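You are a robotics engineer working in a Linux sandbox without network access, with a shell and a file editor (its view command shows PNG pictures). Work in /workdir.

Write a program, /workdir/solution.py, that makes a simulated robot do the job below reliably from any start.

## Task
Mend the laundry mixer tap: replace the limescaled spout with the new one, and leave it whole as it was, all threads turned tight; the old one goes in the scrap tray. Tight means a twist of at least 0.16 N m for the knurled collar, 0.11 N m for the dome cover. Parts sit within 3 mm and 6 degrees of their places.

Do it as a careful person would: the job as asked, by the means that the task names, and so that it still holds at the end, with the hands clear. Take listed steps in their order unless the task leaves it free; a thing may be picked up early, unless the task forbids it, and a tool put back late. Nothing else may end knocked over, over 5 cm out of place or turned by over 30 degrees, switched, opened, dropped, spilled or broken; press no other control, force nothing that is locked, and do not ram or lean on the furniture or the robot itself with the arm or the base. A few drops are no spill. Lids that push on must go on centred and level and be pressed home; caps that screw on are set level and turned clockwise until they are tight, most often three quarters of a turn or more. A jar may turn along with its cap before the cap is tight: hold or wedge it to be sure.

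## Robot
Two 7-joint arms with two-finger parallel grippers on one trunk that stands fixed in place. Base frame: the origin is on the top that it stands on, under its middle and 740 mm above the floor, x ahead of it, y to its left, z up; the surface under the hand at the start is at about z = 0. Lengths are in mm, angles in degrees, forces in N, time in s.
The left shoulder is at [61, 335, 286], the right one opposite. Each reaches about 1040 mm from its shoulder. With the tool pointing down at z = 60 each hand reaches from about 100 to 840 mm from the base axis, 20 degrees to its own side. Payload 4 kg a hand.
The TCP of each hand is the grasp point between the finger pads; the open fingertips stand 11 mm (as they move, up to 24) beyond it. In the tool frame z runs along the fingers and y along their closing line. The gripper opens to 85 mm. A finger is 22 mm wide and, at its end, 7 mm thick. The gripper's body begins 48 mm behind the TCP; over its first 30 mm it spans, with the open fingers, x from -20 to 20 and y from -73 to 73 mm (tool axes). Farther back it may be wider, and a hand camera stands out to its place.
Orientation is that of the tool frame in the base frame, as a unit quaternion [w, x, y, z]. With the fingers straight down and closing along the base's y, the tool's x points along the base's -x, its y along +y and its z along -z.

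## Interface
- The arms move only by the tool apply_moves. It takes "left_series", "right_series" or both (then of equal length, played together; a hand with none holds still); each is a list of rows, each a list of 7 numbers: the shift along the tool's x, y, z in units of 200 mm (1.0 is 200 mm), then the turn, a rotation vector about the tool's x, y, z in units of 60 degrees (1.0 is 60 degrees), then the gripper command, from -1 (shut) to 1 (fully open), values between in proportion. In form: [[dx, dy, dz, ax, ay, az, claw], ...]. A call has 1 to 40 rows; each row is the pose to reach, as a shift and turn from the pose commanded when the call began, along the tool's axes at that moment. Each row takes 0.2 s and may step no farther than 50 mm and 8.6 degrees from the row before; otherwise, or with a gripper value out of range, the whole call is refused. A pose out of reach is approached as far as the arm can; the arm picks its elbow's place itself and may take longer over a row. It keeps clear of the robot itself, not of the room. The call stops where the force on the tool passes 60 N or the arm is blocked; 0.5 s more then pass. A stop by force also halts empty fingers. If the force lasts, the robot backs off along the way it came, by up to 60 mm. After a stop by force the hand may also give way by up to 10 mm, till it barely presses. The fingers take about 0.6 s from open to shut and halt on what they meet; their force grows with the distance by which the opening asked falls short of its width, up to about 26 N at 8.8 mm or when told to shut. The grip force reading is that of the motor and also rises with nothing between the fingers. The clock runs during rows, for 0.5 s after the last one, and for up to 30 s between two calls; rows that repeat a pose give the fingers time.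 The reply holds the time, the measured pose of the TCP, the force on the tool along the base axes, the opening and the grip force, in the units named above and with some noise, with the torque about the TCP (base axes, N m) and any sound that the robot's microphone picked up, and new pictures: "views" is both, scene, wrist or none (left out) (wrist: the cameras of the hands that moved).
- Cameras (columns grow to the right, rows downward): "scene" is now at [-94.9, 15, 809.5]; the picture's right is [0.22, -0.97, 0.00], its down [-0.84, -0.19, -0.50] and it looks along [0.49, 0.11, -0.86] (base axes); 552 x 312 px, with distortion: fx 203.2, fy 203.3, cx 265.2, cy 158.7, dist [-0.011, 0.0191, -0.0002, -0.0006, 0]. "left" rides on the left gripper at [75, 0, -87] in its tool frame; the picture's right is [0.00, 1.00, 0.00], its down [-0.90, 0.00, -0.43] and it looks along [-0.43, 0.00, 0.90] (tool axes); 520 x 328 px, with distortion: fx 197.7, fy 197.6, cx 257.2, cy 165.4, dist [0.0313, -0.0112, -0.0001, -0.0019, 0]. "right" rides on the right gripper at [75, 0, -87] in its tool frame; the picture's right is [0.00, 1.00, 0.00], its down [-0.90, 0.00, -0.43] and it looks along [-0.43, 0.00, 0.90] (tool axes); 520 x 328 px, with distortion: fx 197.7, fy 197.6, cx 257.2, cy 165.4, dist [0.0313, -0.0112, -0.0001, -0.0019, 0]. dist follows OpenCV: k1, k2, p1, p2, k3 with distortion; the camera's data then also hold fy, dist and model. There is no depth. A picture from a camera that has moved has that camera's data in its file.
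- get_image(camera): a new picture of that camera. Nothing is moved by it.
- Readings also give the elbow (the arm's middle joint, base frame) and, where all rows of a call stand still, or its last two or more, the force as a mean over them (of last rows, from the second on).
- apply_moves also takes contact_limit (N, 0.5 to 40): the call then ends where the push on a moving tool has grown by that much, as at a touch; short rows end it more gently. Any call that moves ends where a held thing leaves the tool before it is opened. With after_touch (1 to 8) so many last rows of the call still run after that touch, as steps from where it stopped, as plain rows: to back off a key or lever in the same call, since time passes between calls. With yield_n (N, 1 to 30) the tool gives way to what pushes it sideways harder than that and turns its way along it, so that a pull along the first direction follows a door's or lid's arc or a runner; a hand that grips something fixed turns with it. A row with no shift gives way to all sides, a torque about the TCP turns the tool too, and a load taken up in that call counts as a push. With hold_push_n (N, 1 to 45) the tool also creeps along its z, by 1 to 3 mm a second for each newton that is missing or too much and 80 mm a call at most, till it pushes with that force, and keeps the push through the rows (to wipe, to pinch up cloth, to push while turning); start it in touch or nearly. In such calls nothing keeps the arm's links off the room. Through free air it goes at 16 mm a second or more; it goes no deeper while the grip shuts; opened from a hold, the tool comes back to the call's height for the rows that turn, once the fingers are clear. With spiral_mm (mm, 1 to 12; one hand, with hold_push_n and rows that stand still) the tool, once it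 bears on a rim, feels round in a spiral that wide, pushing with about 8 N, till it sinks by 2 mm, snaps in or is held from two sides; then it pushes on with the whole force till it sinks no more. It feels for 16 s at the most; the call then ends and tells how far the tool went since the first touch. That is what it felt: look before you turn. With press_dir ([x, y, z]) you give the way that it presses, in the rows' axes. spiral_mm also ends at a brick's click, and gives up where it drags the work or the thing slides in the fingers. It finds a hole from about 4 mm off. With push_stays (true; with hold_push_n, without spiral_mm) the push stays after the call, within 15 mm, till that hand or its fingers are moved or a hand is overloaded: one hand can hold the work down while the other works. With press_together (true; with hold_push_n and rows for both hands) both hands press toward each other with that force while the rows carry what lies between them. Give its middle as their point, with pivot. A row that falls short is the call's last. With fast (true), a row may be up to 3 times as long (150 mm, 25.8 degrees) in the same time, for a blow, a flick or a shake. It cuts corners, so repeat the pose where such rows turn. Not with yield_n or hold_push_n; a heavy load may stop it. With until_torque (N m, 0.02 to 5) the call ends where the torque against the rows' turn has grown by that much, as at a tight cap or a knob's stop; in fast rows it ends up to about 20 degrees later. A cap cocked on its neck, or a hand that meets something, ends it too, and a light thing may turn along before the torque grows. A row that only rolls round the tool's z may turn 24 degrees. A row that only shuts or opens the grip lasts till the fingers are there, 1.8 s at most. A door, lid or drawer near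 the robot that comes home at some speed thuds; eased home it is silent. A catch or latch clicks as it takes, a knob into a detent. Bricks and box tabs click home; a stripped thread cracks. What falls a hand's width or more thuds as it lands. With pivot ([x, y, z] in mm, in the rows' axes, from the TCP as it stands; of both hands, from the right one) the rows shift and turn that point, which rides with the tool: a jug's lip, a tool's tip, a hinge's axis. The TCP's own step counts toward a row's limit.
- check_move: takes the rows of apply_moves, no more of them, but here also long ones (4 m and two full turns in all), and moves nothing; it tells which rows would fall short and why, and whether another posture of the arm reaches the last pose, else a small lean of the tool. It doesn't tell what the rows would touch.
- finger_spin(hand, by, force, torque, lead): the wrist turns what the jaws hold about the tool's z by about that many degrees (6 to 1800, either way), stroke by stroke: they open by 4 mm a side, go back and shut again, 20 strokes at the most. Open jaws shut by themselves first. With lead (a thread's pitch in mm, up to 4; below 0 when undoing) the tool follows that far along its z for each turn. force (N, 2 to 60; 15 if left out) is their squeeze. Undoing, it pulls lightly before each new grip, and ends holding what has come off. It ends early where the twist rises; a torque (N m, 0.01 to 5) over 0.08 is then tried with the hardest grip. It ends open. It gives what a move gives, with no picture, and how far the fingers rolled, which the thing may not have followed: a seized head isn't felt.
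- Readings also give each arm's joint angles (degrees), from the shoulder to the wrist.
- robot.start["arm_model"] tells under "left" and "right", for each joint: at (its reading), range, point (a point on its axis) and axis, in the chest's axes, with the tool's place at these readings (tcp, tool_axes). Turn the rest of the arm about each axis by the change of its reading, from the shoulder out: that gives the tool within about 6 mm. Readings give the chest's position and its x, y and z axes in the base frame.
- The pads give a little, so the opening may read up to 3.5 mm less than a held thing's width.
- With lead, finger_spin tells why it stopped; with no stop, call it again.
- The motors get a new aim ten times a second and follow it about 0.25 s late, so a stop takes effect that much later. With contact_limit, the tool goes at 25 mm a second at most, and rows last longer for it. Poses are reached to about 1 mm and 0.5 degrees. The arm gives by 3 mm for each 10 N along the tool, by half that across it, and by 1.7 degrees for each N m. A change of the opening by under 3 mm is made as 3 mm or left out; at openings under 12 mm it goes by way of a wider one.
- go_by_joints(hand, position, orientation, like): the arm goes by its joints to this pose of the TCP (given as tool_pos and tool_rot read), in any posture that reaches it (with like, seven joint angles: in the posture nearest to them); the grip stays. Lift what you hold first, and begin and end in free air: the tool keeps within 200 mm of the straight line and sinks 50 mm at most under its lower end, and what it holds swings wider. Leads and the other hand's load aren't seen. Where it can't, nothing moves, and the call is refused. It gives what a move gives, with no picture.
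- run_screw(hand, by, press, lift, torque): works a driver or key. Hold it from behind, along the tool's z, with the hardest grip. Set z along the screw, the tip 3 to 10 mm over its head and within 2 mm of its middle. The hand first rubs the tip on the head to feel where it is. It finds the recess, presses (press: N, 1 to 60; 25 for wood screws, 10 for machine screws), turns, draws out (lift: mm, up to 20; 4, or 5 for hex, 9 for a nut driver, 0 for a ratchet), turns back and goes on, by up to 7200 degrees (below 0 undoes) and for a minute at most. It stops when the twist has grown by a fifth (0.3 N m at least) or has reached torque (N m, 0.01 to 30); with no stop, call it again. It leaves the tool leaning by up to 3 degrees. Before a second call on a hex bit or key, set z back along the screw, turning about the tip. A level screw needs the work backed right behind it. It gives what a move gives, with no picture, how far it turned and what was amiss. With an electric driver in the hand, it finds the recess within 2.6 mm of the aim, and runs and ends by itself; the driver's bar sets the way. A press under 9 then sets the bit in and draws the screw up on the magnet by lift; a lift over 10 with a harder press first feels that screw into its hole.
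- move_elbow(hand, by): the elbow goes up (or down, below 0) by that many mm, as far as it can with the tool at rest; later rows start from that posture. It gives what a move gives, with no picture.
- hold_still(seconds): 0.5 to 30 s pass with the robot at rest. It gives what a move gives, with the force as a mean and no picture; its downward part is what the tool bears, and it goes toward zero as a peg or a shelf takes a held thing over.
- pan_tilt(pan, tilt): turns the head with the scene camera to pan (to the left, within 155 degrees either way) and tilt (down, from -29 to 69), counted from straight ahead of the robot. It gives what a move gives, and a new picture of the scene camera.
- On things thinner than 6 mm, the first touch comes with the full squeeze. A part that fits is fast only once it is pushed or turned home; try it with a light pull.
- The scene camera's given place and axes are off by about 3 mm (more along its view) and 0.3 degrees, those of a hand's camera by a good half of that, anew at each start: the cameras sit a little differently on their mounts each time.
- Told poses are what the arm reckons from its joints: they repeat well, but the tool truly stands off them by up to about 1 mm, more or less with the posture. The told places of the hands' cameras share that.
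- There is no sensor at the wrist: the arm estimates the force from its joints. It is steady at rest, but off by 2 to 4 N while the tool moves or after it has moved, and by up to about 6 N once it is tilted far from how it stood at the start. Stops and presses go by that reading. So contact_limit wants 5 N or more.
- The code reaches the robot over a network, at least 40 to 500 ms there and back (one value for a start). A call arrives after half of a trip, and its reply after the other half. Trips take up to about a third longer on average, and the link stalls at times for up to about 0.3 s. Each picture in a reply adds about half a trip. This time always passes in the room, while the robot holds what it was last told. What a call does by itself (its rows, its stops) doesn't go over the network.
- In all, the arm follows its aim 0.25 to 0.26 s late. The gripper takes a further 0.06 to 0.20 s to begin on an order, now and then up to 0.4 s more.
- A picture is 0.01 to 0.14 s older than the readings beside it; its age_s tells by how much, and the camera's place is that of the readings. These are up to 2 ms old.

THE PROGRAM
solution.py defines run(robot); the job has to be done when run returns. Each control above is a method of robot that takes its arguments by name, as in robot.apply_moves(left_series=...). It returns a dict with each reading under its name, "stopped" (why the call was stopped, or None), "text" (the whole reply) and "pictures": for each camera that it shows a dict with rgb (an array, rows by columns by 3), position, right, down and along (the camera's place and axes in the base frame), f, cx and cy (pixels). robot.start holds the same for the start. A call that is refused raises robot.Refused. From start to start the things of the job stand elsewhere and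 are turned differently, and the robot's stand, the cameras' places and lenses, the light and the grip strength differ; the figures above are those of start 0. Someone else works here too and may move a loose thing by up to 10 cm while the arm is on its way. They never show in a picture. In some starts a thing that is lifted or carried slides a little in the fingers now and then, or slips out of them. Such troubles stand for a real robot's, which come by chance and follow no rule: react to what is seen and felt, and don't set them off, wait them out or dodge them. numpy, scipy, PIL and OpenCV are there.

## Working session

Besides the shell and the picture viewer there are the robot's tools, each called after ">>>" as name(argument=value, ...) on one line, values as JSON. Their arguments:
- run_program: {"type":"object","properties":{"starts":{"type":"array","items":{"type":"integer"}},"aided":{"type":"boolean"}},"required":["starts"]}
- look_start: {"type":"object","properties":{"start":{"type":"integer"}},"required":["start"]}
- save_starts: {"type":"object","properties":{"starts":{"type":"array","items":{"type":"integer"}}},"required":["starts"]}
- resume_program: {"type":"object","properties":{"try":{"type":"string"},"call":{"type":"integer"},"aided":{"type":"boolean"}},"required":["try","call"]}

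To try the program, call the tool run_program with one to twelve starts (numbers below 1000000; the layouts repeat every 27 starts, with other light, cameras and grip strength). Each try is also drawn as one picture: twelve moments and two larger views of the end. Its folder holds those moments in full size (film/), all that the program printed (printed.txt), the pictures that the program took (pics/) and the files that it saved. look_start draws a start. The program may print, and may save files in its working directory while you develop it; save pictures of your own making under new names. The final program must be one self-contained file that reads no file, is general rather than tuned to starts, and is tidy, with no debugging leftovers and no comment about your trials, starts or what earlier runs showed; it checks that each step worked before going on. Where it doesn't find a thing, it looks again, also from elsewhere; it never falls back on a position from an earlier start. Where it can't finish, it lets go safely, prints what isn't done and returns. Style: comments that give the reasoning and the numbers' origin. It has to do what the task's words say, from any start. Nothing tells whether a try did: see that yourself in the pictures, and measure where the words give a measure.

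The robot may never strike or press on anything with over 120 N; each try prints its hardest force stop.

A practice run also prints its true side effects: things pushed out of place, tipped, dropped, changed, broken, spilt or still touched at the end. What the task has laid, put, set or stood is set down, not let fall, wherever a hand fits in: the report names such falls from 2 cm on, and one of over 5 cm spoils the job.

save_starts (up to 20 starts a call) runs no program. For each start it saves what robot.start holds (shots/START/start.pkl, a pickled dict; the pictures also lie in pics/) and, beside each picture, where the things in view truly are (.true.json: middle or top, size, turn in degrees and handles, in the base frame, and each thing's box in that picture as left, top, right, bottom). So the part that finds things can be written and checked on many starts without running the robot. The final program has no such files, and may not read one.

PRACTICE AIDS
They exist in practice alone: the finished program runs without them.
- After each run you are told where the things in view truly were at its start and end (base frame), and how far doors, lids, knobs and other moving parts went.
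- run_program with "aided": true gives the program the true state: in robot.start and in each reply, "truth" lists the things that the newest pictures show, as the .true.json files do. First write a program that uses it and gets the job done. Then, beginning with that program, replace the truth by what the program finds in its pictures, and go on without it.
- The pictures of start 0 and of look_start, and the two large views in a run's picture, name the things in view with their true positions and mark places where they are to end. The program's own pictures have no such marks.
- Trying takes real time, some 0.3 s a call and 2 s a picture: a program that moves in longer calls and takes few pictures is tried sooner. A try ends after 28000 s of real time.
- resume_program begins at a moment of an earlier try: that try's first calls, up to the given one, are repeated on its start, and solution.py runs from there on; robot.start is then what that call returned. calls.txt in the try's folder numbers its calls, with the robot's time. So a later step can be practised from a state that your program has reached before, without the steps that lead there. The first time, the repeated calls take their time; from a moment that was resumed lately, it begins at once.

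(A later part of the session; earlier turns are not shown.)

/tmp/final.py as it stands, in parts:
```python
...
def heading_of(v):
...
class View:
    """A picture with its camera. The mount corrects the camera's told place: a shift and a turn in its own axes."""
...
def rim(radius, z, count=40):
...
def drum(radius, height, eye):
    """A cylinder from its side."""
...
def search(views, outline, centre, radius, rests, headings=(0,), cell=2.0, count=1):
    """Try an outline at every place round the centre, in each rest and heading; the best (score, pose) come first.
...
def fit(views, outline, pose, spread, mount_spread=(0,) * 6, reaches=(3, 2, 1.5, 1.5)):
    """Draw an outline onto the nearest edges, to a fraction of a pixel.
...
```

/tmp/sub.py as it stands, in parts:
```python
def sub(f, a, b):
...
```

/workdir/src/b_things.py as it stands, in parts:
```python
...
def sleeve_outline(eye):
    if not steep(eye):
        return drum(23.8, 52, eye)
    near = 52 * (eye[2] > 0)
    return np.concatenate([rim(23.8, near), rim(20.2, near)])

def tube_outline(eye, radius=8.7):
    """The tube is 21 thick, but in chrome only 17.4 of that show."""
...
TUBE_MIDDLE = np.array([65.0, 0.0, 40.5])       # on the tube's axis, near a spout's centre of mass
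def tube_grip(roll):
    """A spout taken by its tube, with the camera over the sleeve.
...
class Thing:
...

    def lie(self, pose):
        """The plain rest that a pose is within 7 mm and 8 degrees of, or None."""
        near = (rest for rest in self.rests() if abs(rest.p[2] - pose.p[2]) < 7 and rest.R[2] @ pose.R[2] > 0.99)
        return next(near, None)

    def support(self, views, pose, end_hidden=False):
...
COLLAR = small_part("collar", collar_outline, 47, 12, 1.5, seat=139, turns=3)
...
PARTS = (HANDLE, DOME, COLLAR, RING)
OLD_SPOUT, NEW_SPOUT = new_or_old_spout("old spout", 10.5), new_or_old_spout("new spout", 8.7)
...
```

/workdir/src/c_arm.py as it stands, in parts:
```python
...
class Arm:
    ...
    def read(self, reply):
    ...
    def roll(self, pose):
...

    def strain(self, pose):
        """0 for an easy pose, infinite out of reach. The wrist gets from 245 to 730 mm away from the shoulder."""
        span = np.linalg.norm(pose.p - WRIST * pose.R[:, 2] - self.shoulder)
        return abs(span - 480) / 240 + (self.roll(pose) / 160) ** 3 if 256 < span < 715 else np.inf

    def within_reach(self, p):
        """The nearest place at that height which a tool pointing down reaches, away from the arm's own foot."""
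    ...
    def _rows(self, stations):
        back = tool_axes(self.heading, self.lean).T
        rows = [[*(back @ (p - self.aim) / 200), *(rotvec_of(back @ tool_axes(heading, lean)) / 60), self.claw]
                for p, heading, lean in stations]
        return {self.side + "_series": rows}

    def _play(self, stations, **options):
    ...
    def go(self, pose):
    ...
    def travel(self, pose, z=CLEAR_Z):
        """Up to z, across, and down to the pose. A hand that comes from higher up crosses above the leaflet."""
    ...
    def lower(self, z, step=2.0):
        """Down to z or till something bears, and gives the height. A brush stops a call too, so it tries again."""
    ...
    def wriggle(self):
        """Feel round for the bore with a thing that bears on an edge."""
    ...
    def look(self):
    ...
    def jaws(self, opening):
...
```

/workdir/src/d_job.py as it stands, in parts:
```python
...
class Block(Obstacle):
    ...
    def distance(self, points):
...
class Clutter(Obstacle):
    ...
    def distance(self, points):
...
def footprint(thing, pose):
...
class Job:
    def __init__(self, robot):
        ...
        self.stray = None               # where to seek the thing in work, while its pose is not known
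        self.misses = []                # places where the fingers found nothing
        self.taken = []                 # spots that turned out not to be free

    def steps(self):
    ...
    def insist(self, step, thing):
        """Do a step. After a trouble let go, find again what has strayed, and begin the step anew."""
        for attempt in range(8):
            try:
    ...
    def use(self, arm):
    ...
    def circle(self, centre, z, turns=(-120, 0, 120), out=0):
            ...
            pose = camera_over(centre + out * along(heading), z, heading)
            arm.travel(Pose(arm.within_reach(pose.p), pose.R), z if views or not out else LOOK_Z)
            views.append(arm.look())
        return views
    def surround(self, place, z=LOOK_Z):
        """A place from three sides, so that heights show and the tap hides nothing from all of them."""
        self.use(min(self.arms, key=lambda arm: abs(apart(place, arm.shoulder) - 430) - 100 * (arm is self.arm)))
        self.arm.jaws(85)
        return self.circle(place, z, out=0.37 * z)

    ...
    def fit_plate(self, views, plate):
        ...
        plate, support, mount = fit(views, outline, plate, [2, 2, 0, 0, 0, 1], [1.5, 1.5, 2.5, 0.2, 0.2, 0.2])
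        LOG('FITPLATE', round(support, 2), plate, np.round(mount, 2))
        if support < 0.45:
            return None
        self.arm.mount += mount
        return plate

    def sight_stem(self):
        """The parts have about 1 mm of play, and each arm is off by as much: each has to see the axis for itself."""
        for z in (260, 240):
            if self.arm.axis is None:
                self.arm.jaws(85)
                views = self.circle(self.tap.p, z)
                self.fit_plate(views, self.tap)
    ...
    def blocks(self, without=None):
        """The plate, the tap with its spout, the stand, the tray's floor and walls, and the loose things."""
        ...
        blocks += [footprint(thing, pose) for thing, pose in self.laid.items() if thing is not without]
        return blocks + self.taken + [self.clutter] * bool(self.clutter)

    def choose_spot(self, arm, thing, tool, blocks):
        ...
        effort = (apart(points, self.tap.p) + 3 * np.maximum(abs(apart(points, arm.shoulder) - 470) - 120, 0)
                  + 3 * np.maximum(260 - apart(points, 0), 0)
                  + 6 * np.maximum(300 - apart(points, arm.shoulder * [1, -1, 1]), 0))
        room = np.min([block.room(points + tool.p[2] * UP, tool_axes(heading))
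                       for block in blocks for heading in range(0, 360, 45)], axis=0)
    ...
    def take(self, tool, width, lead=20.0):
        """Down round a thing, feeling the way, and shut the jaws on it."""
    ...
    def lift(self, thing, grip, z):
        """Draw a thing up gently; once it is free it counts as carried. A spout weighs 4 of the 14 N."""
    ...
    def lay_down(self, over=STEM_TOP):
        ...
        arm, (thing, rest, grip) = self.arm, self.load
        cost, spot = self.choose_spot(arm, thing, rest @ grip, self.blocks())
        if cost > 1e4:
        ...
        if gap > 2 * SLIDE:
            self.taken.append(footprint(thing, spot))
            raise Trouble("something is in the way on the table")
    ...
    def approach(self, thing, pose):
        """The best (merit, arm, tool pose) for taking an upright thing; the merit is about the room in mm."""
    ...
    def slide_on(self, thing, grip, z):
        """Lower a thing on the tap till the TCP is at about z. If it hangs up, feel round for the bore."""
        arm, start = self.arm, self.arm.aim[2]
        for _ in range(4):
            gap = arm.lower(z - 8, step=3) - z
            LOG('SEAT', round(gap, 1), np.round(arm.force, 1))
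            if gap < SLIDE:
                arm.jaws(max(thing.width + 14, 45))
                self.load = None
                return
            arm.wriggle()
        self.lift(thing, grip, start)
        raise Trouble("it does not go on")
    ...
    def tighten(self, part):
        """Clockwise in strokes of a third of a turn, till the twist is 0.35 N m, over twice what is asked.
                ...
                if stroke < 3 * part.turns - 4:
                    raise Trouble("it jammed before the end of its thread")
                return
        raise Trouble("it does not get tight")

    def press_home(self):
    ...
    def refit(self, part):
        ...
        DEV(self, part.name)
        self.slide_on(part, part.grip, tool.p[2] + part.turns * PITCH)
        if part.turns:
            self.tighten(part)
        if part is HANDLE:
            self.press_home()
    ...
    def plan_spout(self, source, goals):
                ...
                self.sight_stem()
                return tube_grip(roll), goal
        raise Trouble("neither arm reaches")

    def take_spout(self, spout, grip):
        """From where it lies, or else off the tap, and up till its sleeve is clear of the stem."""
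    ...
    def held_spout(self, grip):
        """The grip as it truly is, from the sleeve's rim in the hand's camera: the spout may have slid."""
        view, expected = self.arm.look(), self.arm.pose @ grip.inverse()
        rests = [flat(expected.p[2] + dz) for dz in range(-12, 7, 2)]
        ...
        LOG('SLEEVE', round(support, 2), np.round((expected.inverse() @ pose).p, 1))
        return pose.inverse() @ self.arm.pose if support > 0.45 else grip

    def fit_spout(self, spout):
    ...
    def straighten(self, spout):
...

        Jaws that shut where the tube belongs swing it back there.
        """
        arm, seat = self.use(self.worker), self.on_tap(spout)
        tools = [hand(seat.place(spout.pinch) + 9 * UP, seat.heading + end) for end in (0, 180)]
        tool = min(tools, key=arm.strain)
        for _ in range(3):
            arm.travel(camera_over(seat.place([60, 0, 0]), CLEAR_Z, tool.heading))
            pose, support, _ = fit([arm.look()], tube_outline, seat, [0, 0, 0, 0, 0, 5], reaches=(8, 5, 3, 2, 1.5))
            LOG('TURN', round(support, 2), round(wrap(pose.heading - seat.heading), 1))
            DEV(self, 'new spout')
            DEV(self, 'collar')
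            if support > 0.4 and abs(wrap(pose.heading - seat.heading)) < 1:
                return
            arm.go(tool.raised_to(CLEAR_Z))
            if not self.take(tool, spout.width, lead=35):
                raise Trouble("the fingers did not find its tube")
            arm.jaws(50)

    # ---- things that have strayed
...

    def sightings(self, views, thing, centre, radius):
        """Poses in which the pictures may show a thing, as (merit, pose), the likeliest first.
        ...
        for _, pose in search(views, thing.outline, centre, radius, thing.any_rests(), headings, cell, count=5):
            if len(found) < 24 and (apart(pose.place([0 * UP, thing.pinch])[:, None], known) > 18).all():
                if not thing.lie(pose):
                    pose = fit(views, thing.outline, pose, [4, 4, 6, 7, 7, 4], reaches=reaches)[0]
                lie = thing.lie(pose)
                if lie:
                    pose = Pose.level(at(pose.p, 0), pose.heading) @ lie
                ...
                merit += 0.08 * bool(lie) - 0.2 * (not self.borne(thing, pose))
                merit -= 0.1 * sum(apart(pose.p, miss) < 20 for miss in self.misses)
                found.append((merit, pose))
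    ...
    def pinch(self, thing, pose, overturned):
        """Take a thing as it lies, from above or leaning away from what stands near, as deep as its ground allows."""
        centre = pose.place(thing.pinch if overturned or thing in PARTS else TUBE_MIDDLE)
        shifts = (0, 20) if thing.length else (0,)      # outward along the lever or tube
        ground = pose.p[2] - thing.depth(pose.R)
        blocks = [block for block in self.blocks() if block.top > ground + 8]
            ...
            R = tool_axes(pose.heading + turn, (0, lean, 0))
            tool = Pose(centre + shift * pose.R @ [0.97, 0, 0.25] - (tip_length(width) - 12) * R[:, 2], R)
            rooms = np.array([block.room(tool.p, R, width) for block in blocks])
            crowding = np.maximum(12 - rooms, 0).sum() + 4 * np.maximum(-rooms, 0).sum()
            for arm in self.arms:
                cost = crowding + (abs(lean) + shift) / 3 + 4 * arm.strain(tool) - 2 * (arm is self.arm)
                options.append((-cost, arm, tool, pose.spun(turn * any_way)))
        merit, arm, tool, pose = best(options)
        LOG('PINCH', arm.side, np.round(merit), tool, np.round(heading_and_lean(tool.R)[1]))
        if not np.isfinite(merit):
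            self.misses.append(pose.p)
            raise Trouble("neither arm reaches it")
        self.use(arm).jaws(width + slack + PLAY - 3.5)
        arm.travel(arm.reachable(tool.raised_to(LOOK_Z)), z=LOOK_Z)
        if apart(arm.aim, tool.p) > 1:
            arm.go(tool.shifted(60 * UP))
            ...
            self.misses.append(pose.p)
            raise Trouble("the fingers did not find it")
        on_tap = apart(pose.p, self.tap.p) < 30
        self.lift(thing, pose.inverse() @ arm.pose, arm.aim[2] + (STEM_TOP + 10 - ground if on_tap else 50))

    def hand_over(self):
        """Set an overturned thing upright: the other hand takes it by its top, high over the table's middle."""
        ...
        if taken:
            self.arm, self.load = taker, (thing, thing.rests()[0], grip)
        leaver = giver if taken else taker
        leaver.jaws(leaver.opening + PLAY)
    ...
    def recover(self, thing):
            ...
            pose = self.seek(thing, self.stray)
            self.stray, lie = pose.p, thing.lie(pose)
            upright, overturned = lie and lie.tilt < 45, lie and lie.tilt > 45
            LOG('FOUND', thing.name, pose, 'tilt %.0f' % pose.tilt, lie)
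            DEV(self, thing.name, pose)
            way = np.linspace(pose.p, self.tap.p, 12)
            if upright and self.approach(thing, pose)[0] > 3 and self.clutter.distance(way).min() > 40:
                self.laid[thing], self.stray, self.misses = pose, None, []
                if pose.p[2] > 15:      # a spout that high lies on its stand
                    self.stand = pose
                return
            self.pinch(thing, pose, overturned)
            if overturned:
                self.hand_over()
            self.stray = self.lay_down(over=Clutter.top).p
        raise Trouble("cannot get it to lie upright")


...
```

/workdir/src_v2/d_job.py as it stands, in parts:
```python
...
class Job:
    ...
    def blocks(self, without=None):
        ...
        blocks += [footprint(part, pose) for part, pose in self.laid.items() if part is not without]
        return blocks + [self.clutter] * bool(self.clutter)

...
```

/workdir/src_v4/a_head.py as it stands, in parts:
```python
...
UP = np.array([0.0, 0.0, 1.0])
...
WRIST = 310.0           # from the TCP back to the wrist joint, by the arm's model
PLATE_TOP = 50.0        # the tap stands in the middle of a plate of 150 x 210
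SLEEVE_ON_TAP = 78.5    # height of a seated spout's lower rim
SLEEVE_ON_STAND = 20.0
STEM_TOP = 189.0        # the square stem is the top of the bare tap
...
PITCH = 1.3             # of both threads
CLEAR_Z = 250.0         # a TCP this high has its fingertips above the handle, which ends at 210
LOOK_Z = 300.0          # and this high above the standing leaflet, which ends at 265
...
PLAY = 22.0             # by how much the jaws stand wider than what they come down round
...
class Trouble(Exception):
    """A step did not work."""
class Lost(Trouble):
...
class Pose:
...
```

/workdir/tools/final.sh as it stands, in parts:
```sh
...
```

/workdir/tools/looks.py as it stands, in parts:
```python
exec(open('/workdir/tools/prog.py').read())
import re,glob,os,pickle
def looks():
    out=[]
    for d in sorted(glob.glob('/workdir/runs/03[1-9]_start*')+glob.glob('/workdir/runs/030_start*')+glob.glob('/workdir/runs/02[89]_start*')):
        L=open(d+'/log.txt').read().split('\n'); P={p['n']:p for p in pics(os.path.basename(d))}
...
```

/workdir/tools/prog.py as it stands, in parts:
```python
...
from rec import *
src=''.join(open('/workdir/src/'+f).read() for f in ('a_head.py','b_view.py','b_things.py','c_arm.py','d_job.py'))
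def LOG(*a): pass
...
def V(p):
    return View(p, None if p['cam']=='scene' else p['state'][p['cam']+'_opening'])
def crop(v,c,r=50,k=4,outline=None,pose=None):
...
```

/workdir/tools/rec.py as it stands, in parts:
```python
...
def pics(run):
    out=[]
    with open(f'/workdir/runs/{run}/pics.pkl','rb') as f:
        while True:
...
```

```bash
cd /workdir && rm -rf src_v5 && cp -r src src_v5 && cat /tmp/sub.py && cat > /tmp/e.py <<'E'
exec(open('/tmp/sub.py').read())
# ---- arm
sub('c_arm.py','''    def strain(self, pose):
        """0 for an easy pose, infinite out of reach. The wrist gets from 245 to 730 mm away from the shoulder."""
        span = np.linalg.norm(pose.p - WRIST * pose.R[:, 2] - self.shoulder)
        return abs(span - 480) / 240 + (self.roll(pose) / 160) ** 3 if 256 < span < 715 else np.inf
''','''    def trespass(self, p):
        """How far a place lies within 300 mm of the other arm's shoulder. The robot stops at about 150 from it."""
        return np.maximum(300 - apart(p, self.shoulder * [1, -1, 1]), 0)

    def strain(self, pose):
        """0 for an easy pose, infinite out of reach. The wrist gets from 245 to 730 mm away from the shoulder."""
        span = np.linalg.norm(pose.p - WRIST * pose.R[:, 2] - self.shoulder)
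        strain = abs(span - 480) / 240 + (self.roll(pose) / 160) ** 3 + (self.trespass(pose.p) / 100) ** 3
        return strain if 256 < span < 715 else np.inf
''')
sub('c_arm.py','''        back = tool_axes(self.heading, self.lean).T
        rows = [[*(back @ (p - self.aim) / 200), *(rotvec_of(back @ tool_axes(heading, lean)) / 60), self.claw]
                for p, heading, lean in stations]
        return {self.side + "_series": rows}
''','''        back, rows, turn = tool_axes(self.heading, self.lean).T, [], np.zeros(3)
        for p, heading, lean in stations:
            last, turn = turn, rotvec_of(back @ tool_axes(heading, lean))
            if np.linalg.norm(turn - last) > 180:       # past half a turn the rotation vector has to keep its way round
                turn *= 1 - 360 / np.linalg.norm(turn)
            rows.append([*(back @ (p - self.aim) / 200), *(turn / 60), self.claw])
        return {self.side + "_series": rows}
''')
# ---- things
sub('b_things.py','''    def lie(self, pose):
        """The plain rest that a pose is within 7 mm and 8 degrees of, or None."""
        near = (rest for rest in self.rests() if abs(rest.p[2] - pose.p[2]) < 7 and rest.R[2] @ pose.R[2] > 0.99)
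        return next(near, None)
''','''    def lie(self, pose, ground=0.0):
        """The plain rest that a pose is within 7 mm and 8 degrees of, or None."""
        rests = self.rests([ground])
        return next((rest for rest in rests if abs(rest.p[2] - pose.p[2]) < 7 and rest.R[2] @ pose.R[2] > 0.99), None)
''')
sub('b_things.py','''def tube_outline(''','''def bore_outline(_eye):
    """The sleeve's lower rim, seen down its bore."""
    return rim(20.5, 0)


def tube_outline(''')
# ---- job
sub('d_job.py','''        self.misses = []                # places where the fingers found nothing
        self.taken = []                 # spots that turned out not to be free
''','''        self.misses = []                # pinches that found nothing: the thing's place, the arm and its fingertips
        self.unfit = []                 # spots that turned out not to be free, or not to serve
        self.inverted = False           # whether the collar, whose faces look alike, was felt to be upside down
''')
sub('d_job.py','for attempt in range(8):','for attempt in range(10):')
sub('d_job.py','''            arm.travel(Pose(arm.within_reach(pose.p), pose.R), z if views or not out else LOOK_Z)
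''','''            with contextlib.suppress(Trouble):      # a picture from short of its place serves as well
                arm.travel(Pose(arm.within_reach(pose.p), pose.R), z if views or not out else LOOK_Z)
''')
sub('d_job.py','''        self.use(min(self.arms, key=lambda arm: abs(apart(place, arm.shoulder) - 430) - 100 * (arm is self.arm)))
        self.arm.jaws(85)
''','''        def effort(arm):
            return abs(apart(place, arm.shoulder) - 430) + 3 * arm.trespass(place) - 100 * (arm is self.arm)

        self.use(min(self.arms, key=effort)).jaws(85)
''')
sub('d_job.py','return blocks + self.taken + [self.clutter]','return blocks + [self.clutter]')
sub('d_job.py','''                  + 3 * np.maximum(260 - apart(points, 0), 0)
                  + 6 * np.maximum(300 - apart(points, arm.shoulder * [1, -1, 1]), 0))
''','''                  + 3 * np.maximum(260 - apart(points, 0), 0) + 6 * arm.trespass(points))
''')
sub('d_job.py','rest @ grip, self.blocks())','rest @ grip, self.blocks() + self.unfit)')
sub('d_job.py','self.taken.append(footprint(thing, spot))','self.unfit.append(footprint(thing, spot))')
sub('d_job.py','''        """Lower a thing on the tap till the TCP is at about z. If it hangs up, feel round for the bore."""
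        arm, start = self.arm, self.arm.aim[2]
        for _ in range(4):
            gap = arm.lower(z - 8, step=3) - z
            LOG('SEAT', round(gap, 1), np.round(arm.force, 1))
            if gap < SLIDE:
                arm.jaws(max(thing.width + 14, 45))
                self.load = None
                return
            arm.wriggle()
''','''        """Lower a thing on the tap till the TCP is at about z, and give by how much it ends above that.

        Where it hangs up, feel round for the bore for as long as that gains anything.
        """
        arm, start, gaps = self.arm, self.arm.aim[2], [np.inf] * 2
        while True:
            gaps.append(arm.lower(z - 8, step=3) - z)
            LOG('SEAT', round(gaps[-1], 1), np.round(arm.force, 1))
            if gaps[-1] < SLIDE:
                arm.jaws(max(thing.width + 14, 45))
                self.load = None
                return gaps[-1]
            if gaps[-3] - gaps[-1] < 8:
                break
            arm.wriggle()
''')
sub('d_job.py','''                    raise Trouble("it jammed before the end of its thread")
                return
        raise Trouble("it does not get tight")
''','''                    raise Trouble("it jammed before the end of its thread")
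                return True
        return False
''')
sub('d_job.py','''        self.slide_on(part, part.grip, tool.p[2] + part.turns * PITCH)
        if part.turns:
            self.tighten(part)
''','''        gap = self.slide_on(part, part.grip, tool.p[2] + part.turns * PITCH)
        sunk = part is COLLAR and gap < -3      # upside down it slides past its 4 mm of thread
        if part.turns and (sunk or not self.tighten(part)):
            self.inverted = part is COLLAR
            raise Lost("it does not take the thread", self.tap.p)
''')
sub('d_job.py','''                return tube_grip(roll), goal
        raise Trouble("neither arm reaches")
''','''                return tube_grip(roll), goal
        self.unfit.append(footprint(NEW_SPOUT, source))
        raise Lost("neither arm can carry it from where it lies", source.p)
''')
sub('d_job.py','''        """The grip as it truly is, from the sleeve's rim in the hand's camera: the spout may have slid."""
''','''        """The grip as it truly is, from the sleeve's rims in the hand's camera: the spout may have slid and tilted."""
''')
sub('d_job.py','''        return pose.inverse() @ self.arm.pose if support > 0.45 else grip
''','''        if support < 0.45:
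            return grip
        _, foot = search([view], bore_outline, pose.p, 7, [flat(pose.p[2])], cell=0.5)[0]
        foot, support, _ = fit([view], bore_outline, foot, [1, 1, 4, 0, 0, 0])
        LOG('BORE', round(support, 2), np.round(expected.R.T @ (foot.p - pose.p), 1))
        if support > 0.65:      # a rolled hand does not see down the bore
            top = pose.place(SLEEVE * UP)
            R = turned(np.degrees(np.cross(pose.R[:, 2], at(top - foot.p, SLEEVE) / SLEEVE))) @ pose.R
            pose = Pose(top - SLEEVE * R[:, 2], R)
        return pose.inverse() @ self.arm.pose
''')
sub('a_head.py','''SLEEVE_ON_TAP = 78.5    # height of a seated spout's lower rim
''','''SLEEVE = 52.0           # length of a spout's sleeve
SLEEVE_ON_TAP = 78.5    # height of a seated spout's lower rim
''')
sub('b_things.py','''        return drum(23.8, 52, eye)
    near = 52 * (eye[2] > 0)''','''        return drum(23.8, SLEEVE, eye)
    near = SLEEVE * (eye[2] > 0)''')
sub('d_job.py','''        Jaws that shut where the tube belongs swing it back there.
        """
        arm, seat = self.use(self.worker), self.on_tap(spout)
        tools = [hand(seat.place(spout.pinch) + 9 * UP, seat.heading + end) for end in (0, 180)]
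        tool = min(tools, key=arm.strain)
        for _ in range(3):
            arm.travel(camera_over(seat.place([60, 0, 0]), CLEAR_Z, tool.heading))
            pose, support, _ = fit([arm.look()], tube_outline, seat, [0, 0, 0, 0, 0, 5], reaches=(8, 5, 3, 2, 1.5))
            LOG('TURN', round(support, 2), round(wrap(pose.heading - seat.heading), 1))
            DEV(self, 'new spout')
            DEV(self, 'collar')
            if support > 0.4 and abs(wrap(pose.heading - seat.heading)) < 1:
                return
            arm.go(tool.raised_to(CLEAR_Z))
            if not self.take(tool, spout.width, lead=35):
                raise Trouble("the fingers did not find its tube")
            arm.jaws(50)
''','''        Jaws that shut where the tube belongs swing it back there, by up to 10 degrees at a time.
        """
        arm, seat = self.use(self.worker), self.on_tap(spout)
        grips = [hand(spout.pinch + 9 * UP, end) for end in (0, 180)]
        grip = min(grips, key=lambda grip: arm.strain(seat @ grip))
        for _ in range(7):
            arm.jaws(85)
            arm.travel(camera_over(seat.place([60, 0, 0]), CLEAR_Z, (seat @ grip).heading))
            views = [arm.look()]
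            _, pose = search(views, tube_outline, seat.p, 0, [seat.rest], seat.heading + np.arange(-45, 46))[0]
            pose, support, _ = fit(views, tube_outline, pose, [0, 0, 0, 0, 0, 5], reaches=(8, 5, 3, 2, 1.5))
            off = wrap(pose.heading - seat.heading)
            LOG('TURN', round(support, 2), round(off, 1))
            DEV(self, 'new spout')
            DEV(self, 'collar')
            if support > 0.4 and abs(off) < 1:
                return
            tool = seat.spun((off - np.clip(off, -10, 10)) * (support > 0.4)) @ grip
            arm.go(tool.raised_to(CLEAR_Z))
            if not self.take(tool, spout.width, lead=35):
                raise Trouble("the fingers did not find its tube")
        raise Trouble("it does not stay straight")
''')
sub('d_job.py','''    def sightings(self, views''','''    def in_reach(self, p):
        """Whether a hand could get at a place, if need be leaning outward. The trunk and the fence are not."""
        return p[0] > 50 and apart(p, 0) > 90 and min(apart(p, arm.shoulder) for arm in self.arms) < 775

    def sightings(self, views''')
sub('d_job.py','''            if len(found) < 24 and (apart(pose.place([0 * UP, thing.pinch])[:, None], known) > 18).all():
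                if not thing.lie(pose):
                    pose = fit(views, thing.outline, pose, [4, 4, 6, 7, 7, 4], reaches=reaches)[0]
                lie = thing.lie(pose)
''','''            ends = pose.place([0 * UP, thing.pinch])
            if len(found) < 24 and self.in_reach(ends[1]) and (apart(ends[:, None], known) > 18).all():
                ground = PLATE_TOP * (pose.p[2] > 25 and self.blocks()[0].distance(ends).max() == 0)
                if not thing.lie(pose, ground):
                    pose = fit(views, thing.outline, pose, [4, 4, 6, 7, 7, 4], reaches=reaches)[0]
                lie = thing.lie(pose, ground)
''')
sub('d_job.py','for miss in self.misses)','for miss, _, _ in self.misses)')
sub('d_job.py','''        centre = pose.place(thing.pinch if overturned or thing in PARTS else TUBE_MIDDLE)
        shifts = (0, 20) if thing.length else (0,)      # outward along the lever or tube
''','''        centre = thing.pinch if overturned or thing in PARTS else TUBE_MIDDLE
        shifts = [0] + [shift for shift in (-18, 20, 40, 60) if 0 < centre[0] + shift < 0.8 * thing.length]
''')
sub('d_job.py','''            tool = Pose(centre + shift * pose.R @ [0.97, 0, 0.25] - (tip_length(width) - 12) * R[:, 2], R)
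''','''            place = pose.place(centre + shift * np.array([0.97, 0, 0.25]))      # along the rising lever or tube
            tool = Pose(place - (tip_length(width) - 12) * R[:, 2], R)
            tips = tool.place([[0, side * (width + PLAY) / 2, 25] for side in (-1, 1)])
''')
sub('d_job.py','''                cost = crowding + (abs(lean) + shift) / 3 + 4 * arm.strain(tool) - 2 * (arm is self.arm)
                options.append((-cost, arm, tool, pose.spun(turn * any_way)))
        merit, arm, tool, pose = best(options)
        LOG('PINCH', arm.side, np.round(merit), tool, np.round(heading_and_lean(tool.R)[1]))
        if not np.isfinite(merit):
            self.misses.append(pose.p)
            raise''','''                cost = crowding + (abs(lean) + abs(shift)) / 3 + 4 * arm.strain(tool) - 2 * (arm is self.arm)
                for _, other, missed in self.misses:
                    cost += 10 * (arm is other) + 40 * (apart(tips[:, None], missed).min() < 12)
                options.append((-cost, arm, tool, tips, pose.spun(turn * any_way)))
        merit, arm, tool, tips, pose = best(options)
        LOG('PINCH', arm.side, np.round(merit), tool, np.round(heading_and_lean(tool.R)[1]))
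        self.misses.append((pose.p, arm, tips))     # till it has worked
        if not np.isfinite(merit):
            raise''')
sub('d_job.py','''            self.misses.append(pose.p)
            raise Trouble("the fingers did not find it")
        on_tap = apart(pose.p, self.tap.p) < 30
        self.lift(thing, pose.inverse() @ arm.pose, arm.aim[2] + (STEM_TOP + 10 - ground if on_tap else 50))
''','''            raise Trouble("the fingers did not find it")
        on_tap = apart(pose.p, self.tap.p) < 30
        self.lift(thing, pose.inverse() @ arm.pose, arm.aim[2] + (STEM_TOP + 10 - ground if on_tap else 50))
        self.misses = []
''')
sub('d_job.py','''            self.arm, self.load = taker, (thing, thing.rests()[0], grip)
''','''            self.arm, self.load, self.inverted = taker, (thing, thing.rests()[0], grip), False
''')
sub('d_job.py','''            self.stray, lie = pose.p, thing.lie(pose)
            upright,''','''            self.stray, lie = pose.p, thing.lie(pose)
            if lie and self.inverted:
                lie = Pose(thing.height * UP, turned([180, 0, 0]))
                pose = pose @ lie
            upright,''')
sub('d_job.py','''            if upright and self.approach(thing, pose)[0] > 3 and self.clutter.distance(way).min() > 40:
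                self.laid[thing], self.stray, self.misses = pose, None, []
''','''            free = self.clutter.distance(way).min() > 40 and all(spot.distance(pose.p) > 0 for spot in self.unfit)
            if upright and free and self.approach(thing, pose)[0] > 3:
                self.laid[thing], self.stray, self.misses, self.unfit = pose, None, [], []
''')
sub('d_job.py','''            self.pinch(thing, pose, overturned)
            if overturned:
                self.hand_over()
''','''            self.pinch(thing, pose, overturned)
            if overturned:
                self.hand_over()
            else:
                self.unfit.append(footprint(thing, pose))
''')
E
python /tmp/e.py && ./mk && tools/final.sh /tmp/f.py
cat > /tmp/c7.py <<'E'
exec(open('/workdir/tools/prog.py').read())
import os,re
for run in sorted(os.listdir('/workdir/runs')):
    if run[:3] not in ('028','029','030','031','032') or not os.path.exists(f'/workdir/runs/{run}/pics.pkl'): continue
    log=open(f'/workdir/runs/{run}/log.txt').read()
    if 'TURN' not in log: continue
    out=[]
    for p in pics(run):
        if not p['where'].startswith('look<straighten'): continue
        side=p['cam']; m=re.findall(r'STEM %s \S+ \((\S+) (\S+) \S+ h(\S+)\)'%side,log)[-1]
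        mount=np.zeros(6); cur=None
        for l in log.split('\n'):
            if l.startswith('#') and ' pic ' in l: cur=l.split()[2]
            if l.startswith(('FITPLATE','STEM')) and cur==side: mount+=np.array(l[l.index('[')+1:-1].split(),float)
        seat=Pose.level([float(m[0]),float(m[1]),78.5],float(m[2])); views=[View(p,p['state'][side+'_opening'],mount)]
        s,pose=search(views, tube_outline, seat.p, 0, [seat.rest], seat.heading + np.arange(-45, 46))[0]
        a=wrap(pose.heading-seat.heading)
        pose, support, _ = fit(views, tube_outline, pose, [0, 0, 0, 0, 0, 5], reaches=(8, 5, 3, 2, 1.5))
        old=re.search(r'#%d pic.*\nTURN (.*)'%p['n'],log).group(1)
        out.append('[%.2f %.0f -> %.2f %.1f | %s]'%(s,a,support,wrap(pose.heading-seat.heading),old))
    print(run,*out)
E
python /tmp/c7.py
```

```text
def sub(f, a, b):
    f='/workdir/src/'+f
    s=open(f).read(); assert s.count(a)==1, (f,a,s.count(a))
    open(f,'w').write(s.replace(a,b))
028_start10 [0.91 -2 -> 0.71 -2.0 | 0.71 -2.1] [0.91 0 -> 0.71 0.0 | 0.71 -0.0]
029_start1 [0.91 -1 -> 0.63 -1.0 | 0.64 -1.0]
029_start101 [0.92 -3 -> 0.57 -4.5 | 0.57 -4.5] [0.94 0 -> 0.56 -0.7 | 0.57 -0.7]
029_start105 [0.93 0 -> 0.54 -0.9 | 0.54 -0.8]
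029_start107 [0.84 -2 -> 0.66 -1.8 | 0.66 -1.7] [0.90 0 -> 0.58 -0.3 | 0.57 -0.2]
029_start108 [0.89 -1 -> 0.74 -1.7 | 0.74 -1.7] [0.91 0 -> 0.60 -0.1 | 0.6 -0.1]
029_start21 [0.81 -2 -> 0.54 -2.1 | 0.56 -2.0] [0.85 0 -> 0.62 -0.7 | 0.64 -0.7]
030_start4 [0.89 0 -> 0.65 -0.4 | 0.67 -0.4]
030_start5 [0.90 -2 -> 0.68 -2.6 | 0.67 -2.6] [0.93 0 -> 0.65 -0.7 | 0.64 -0.7]
030_start6 [0.94 0 -> 0.67 -1.4 | 0.67 -1.4] [0.93 0 -> 0.68 -1.0 | 0.68 -1.0] [0.92 0 -> 0.64 -1.0 | 0.63 -1.1]
030_start9 [0.93 0 -> 0.66 -0.2 | 0.67 -0.2]
031_start110 [0.90 -1 -> 0.77 -1.5 | 0.77 -1.5] [0.93 0 -> 0.82 -0.0 | 0.82 -0.1]
031_start111 [0.89 -2 -> 0.80 -2.4 | 0.8 -2.4] [0.94 0 -> 0.81 -0.7 | 0.8 -0.6]
031_start112 [0.93 0 -> 0.51 -1.6 | 0.51 -1.5] [0.92 0 -> 0.65 -0.5 | 0.66 -0.5]
031_start113 [0.91 -2 -> 0.81 -2.5 | 0.78 -2.6] [0.93 0 -> 0.80 -0.9 | 0.8 -1.0]
031_start114 [0.90 -2 -> 0.62 -3.3 | 0.66 -3.2] [0.90 0 -> 0.66 -1.0 | 0.66 -1.0] [0.91 0 -> 0.83 -0.8 | 0.83 -0.9]
031_start115 [0.93 0 -> 0.61 -0.3 | 0.61 -0.3]
031_start116 [0.91 0 -> 0.75 -1.0 | 0.75 -1.0] [0.92 0 -> 0.71 -0.8 | 0.71 -0.8]
031_start117 [0.92 0 -> 0.57 -0.3 | 0.57 -0.3]
031_start118 [0.89 0 -> 0.75 -0.6 | 0.75 -0.6]
031_start119 [0.91 -2 -> 0.55 -3.2 | 0.57 -3.2] [0.93 0 -> 0.60 -0.9 | 0.6 -1.0] [0.92 0 -> 0.68 -0.9 | 0.7 -1.0]
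031_start120 [0.80 -1 -> 0.65 -1.6 | 0.67 -1.6] [0.89 0 -> 0.74 -0.4 | 0.77 -0.4]
031_start121 [0.90 -1 -> 0.82 -1.6 | 0.82 -1.6] [0.93 0 -> 0.80 -0.1 | 0.8 -0.1]
032_start13 [0.92 0 -> 0.70 -0.8 | 0.71 -0.9]
032_start16 [0.88 -2 -> 0.67 -2.0 | 0.64 -2.1] [0.91 -1 -> 0.65 -2.1 | 0.67 -2.0] [0.92 0 -> 0.50 -1.6 | 0.47 -1.5]
032_start18 [0.92 -1 -> 0.72 -1.4 | 0.72 -1.4] [0.93 1 -> 0.60 0.1 | 0.6 0.1]
032_start20 [0.90 -2 -> 0.55 -3.0 | 0.55 -3.0] [0.90 -1 -> 0.63 -1.3 | 0.66 -1.3] [0.92 0 -> 0.57 -1.7 | 0.55 -1.7]
032_start23 [0.90 -4 -> 0.79 -4.7 | 0.28 1.8] [0.90 0 -> 0.70 -1.3 | 0.7 -1.3] [0.93 0 -> 0.65 -1.0 | 0.67 -0.9]
```

```bash
cd /workdir && python - <<'E'
s=open('/tmp/c7.py').read()
a=s.index("        s,pose=search"); b=s.index("    print(run,*out)")
s=s[:a]+'''        r=[]
        for cell,rad in ((2.0,8.7),(1.5,9.5),(1.0,10.0)):
            s,pose=search(views, functools.partial(tube_outline,radius=rad), seat.p, 0, [seat.rest], seat.heading + np.arange(-45, 45.1,0.5),cell=cell)[0]
            r.append('%.2f %.1f'%(s,wrap(pose.heading-seat.heading)))
        t=[t for t in p['truth'] if t['name']=='new spout'][0]
        out.append('[%s | %.1f]'%(', '.join(r),wrap(heading_of(np.array(t['centre'])-at(tap0,0))-h0)))
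'''+s[b:]
s=s.replace("    out=[]\n","    out=[]; m0=re.search(r'TRUE dome cover \\((\\S+) (\\S+)',log); tap0=[float(m0.group(1)),float(m0.group(2))]; h0=float(re.search(r'TRUE tap handle \\(.* h(\\S+)\\)',log).group(1))\n")
open('/tmp/c8.py','w').write(s)
E
python /tmp/c8.py
```

```text
028_start10 [0.92 -1.5, 0.88 -2.0, 0.79 -2.0 | -1.0] [0.91 0.0, 0.85 0.0, 0.71 0.0 | 0.5]
029_start1 [0.94 -0.5, 0.91 -0.5, 0.73 -1.0 | 0.0]
029_start101 [0.92 -3.0, 0.84 -3.0, 0.70 -3.0 | -2.9] [0.94 0.0, 0.88 0.0, 0.74 -0.5 | 0.0]
029_start105 [0.93 0.0, 0.89 0.0, 0.77 -0.5 | 0.0]
029_start107 [0.85 -1.5, 0.80 -2.0, 0.69 -2.0 | -1.5] [0.90 0.0, 0.80 0.0, 0.74 0.0 | 0.0]
029_start108 [0.89 -1.0, 0.82 -1.5, 0.66 -1.0 | -0.7] [0.91 0.0, 0.89 0.0, 0.72 0.0 | 0.0]
029_start21 [0.81 -2.5, 0.68 -1.5, 0.64 -1.5 | -1.5] [0.85 0.0, 0.74 0.0, 0.69 0.0 | 0.0]
030_start4 [0.89 0.0, 0.85 0.0, 0.76 0.0 | 0.7]
030_start5 [0.90 -2.0, 0.84 -2.5, 0.73 -2.5 | -2.2] [0.93 0.0, 0.91 0.0, 0.79 0.0 | 0.0]
030_start6 [0.94 0.0, 0.91 0.0, 0.73 -0.5 | 0.0] [0.93 0.0, 0.86 -1.0, 0.77 -1.0 | 0.0] [0.92 0.0, 0.85 -1.0, 0.74 -1.0 | 0.0]
030_start9 [0.94 0.5, 0.90 0.0, 0.78 0.0 | 0.7]
031_start110 [0.90 -1.0, 0.84 -1.0, 0.68 -1.5 | -0.7] [0.93 0.0, 0.87 0.0, 0.75 0.0 | 0.0]
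031_start111 [0.91 -1.5, 0.86 -2.5, 0.74 -2.0 | -1.5] [0.94 0.0, 0.90 0.0, 0.79 -0.5 | 0.0]
031_start112 [0.93 0.0, 0.89 0.0, 0.73 0.0 | 0.0] [0.92 0.0, 0.91 0.0, 0.77 -0.5 | 0.0]
031_start113 [0.91 -2.0, 0.84 -2.5, 0.72 -2.5 | -1.5] [0.93 0.0, 0.90 0.0, 0.81 -0.5 | 0.0]
031_start114 [0.90 -2.0, 0.85 -2.5, 0.71 -2.5 | -1.5] [0.90 0.0, 0.87 0.0, 0.78 0.0 | 0.7] [0.92 0.5, 0.89 0.0, 0.76 0.0 | 0.7]
031_start115 [0.93 0.0, 0.88 0.0, 0.70 0.0 | 0.0]
031_start116 [0.91 0.0, 0.83 -1.0, 0.70 -1.0 | -0.7] [0.92 0.0, 0.85 -0.5, 0.70 -0.5 | 0.0]
031_start117 [0.92 0.0, 0.85 0.0, 0.72 -0.5 | 0.0]
031_start118 [0.89 0.0, 0.86 -0.5, 0.74 -0.5 | 0.0]
031_start119 [0.91 -2.0, 0.85 -2.5, 0.74 -2.5 | -2.2] [0.93 0.0, 0.85 0.5, 0.75 0.0 | 0.0] [0.92 0.0, 0.86 0.5, 0.77 0.0 | 0.7]
031_start120 [0.84 -1.5, 0.76 -1.0, 0.65 -1.5 | -1.5] [0.89 0.0, 0.81 0.0, 0.68 0.0 | 0.0]
031_start121 [0.90 -1.0, 0.83 -1.0, 0.69 -1.5 | -1.5] [0.93 0.0, 0.89 0.0, 0.68 0.0 | 0.0]
032_start13 [0.92 0.0, 0.87 0.0, 0.74 -0.5 | 0.0]
032_start16 [0.89 -1.5, 0.86 -2.0, 0.71 -2.0 | -0.7] [0.91 -0.5, 0.87 -1.0, 0.77 -1.0 | 0.0] [0.92 0.0, 0.80 0.0, 0.61 -0.5 | 0.0]
032_start18 [0.92 -1.0, 0.86 -1.0, 0.70 -1.0 | -0.7] [0.93 0.5, 0.88 0.0, 0.77 0.5 | 0.7]
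032_start20 [0.91 -1.5, 0.86 -2.0, 0.74 -2.0 | -1.5] [0.91 -0.5, 0.86 -1.0, 0.74 -1.0 | 0.0] [0.92 0.0, 0.86 -0.5, 0.76 0.0 | 0.0]
032_start23 [0.90 -4.0, 0.83 -4.5, 0.70 -4.5 | -3.7] [0.90 0.0, 0.86 -1.0, 0.74 -1.0 | -0.7] [0.93 0.0, 0.86 0.0, 0.69 -0.5 | 0.0]
```

```bash
cd /workdir && cat > /tmp/e.py <<'E'
exec(open('/tmp/sub.py').read())
sub('d_job.py','''        for _ in range(7):
            arm.jaws(85)''','''        for allowed in (0.5, 0.5, 1, 1, 1.5, 1.5, 1.5):
            arm.jaws(85)''')
sub('d_job.py','''            views = [arm.look()]
            _, pose = search(views, tube_outline, seat.p, 0, [seat.rest], seat.heading + np.arange(-45, 46))[0]
            pose, support, _ = fit(views, tube_outline, pose, [0, 0, 0, 0, 0, 5], reaches=(8, 5, 3, 2, 1.5))
            off = wrap(pose.heading - seat.heading)
            LOG('TURN', round(support, 2), round(off, 1))
''','''            headings = seat.heading + np.arange(-45, 45, 0.5)
            score, pose = search([arm.look()], tube_outline, seat.p, 0, [seat.rest], headings)[0]
            off = round(wrap(pose.heading - seat.heading), 1) * (score > 0.55)
            LOG('TURN', round(score, 2), round(off, 1))
''')
sub('d_job.py','if support > 0.4 and abs(off) < 1:','if score > 0.55 and abs(off) <= allowed:')
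sub('d_job.py','seat.spun((off - np.clip(off, -10, 10)) * (support > 0.4)) @ grip','seat.spun(off - np.clip(off, -10, 10)) @ grip')
E
python /tmp/e.py
./mk src/x_drops.py && tools/final.sh /tmp/f.py
```

```text
(no output)
```

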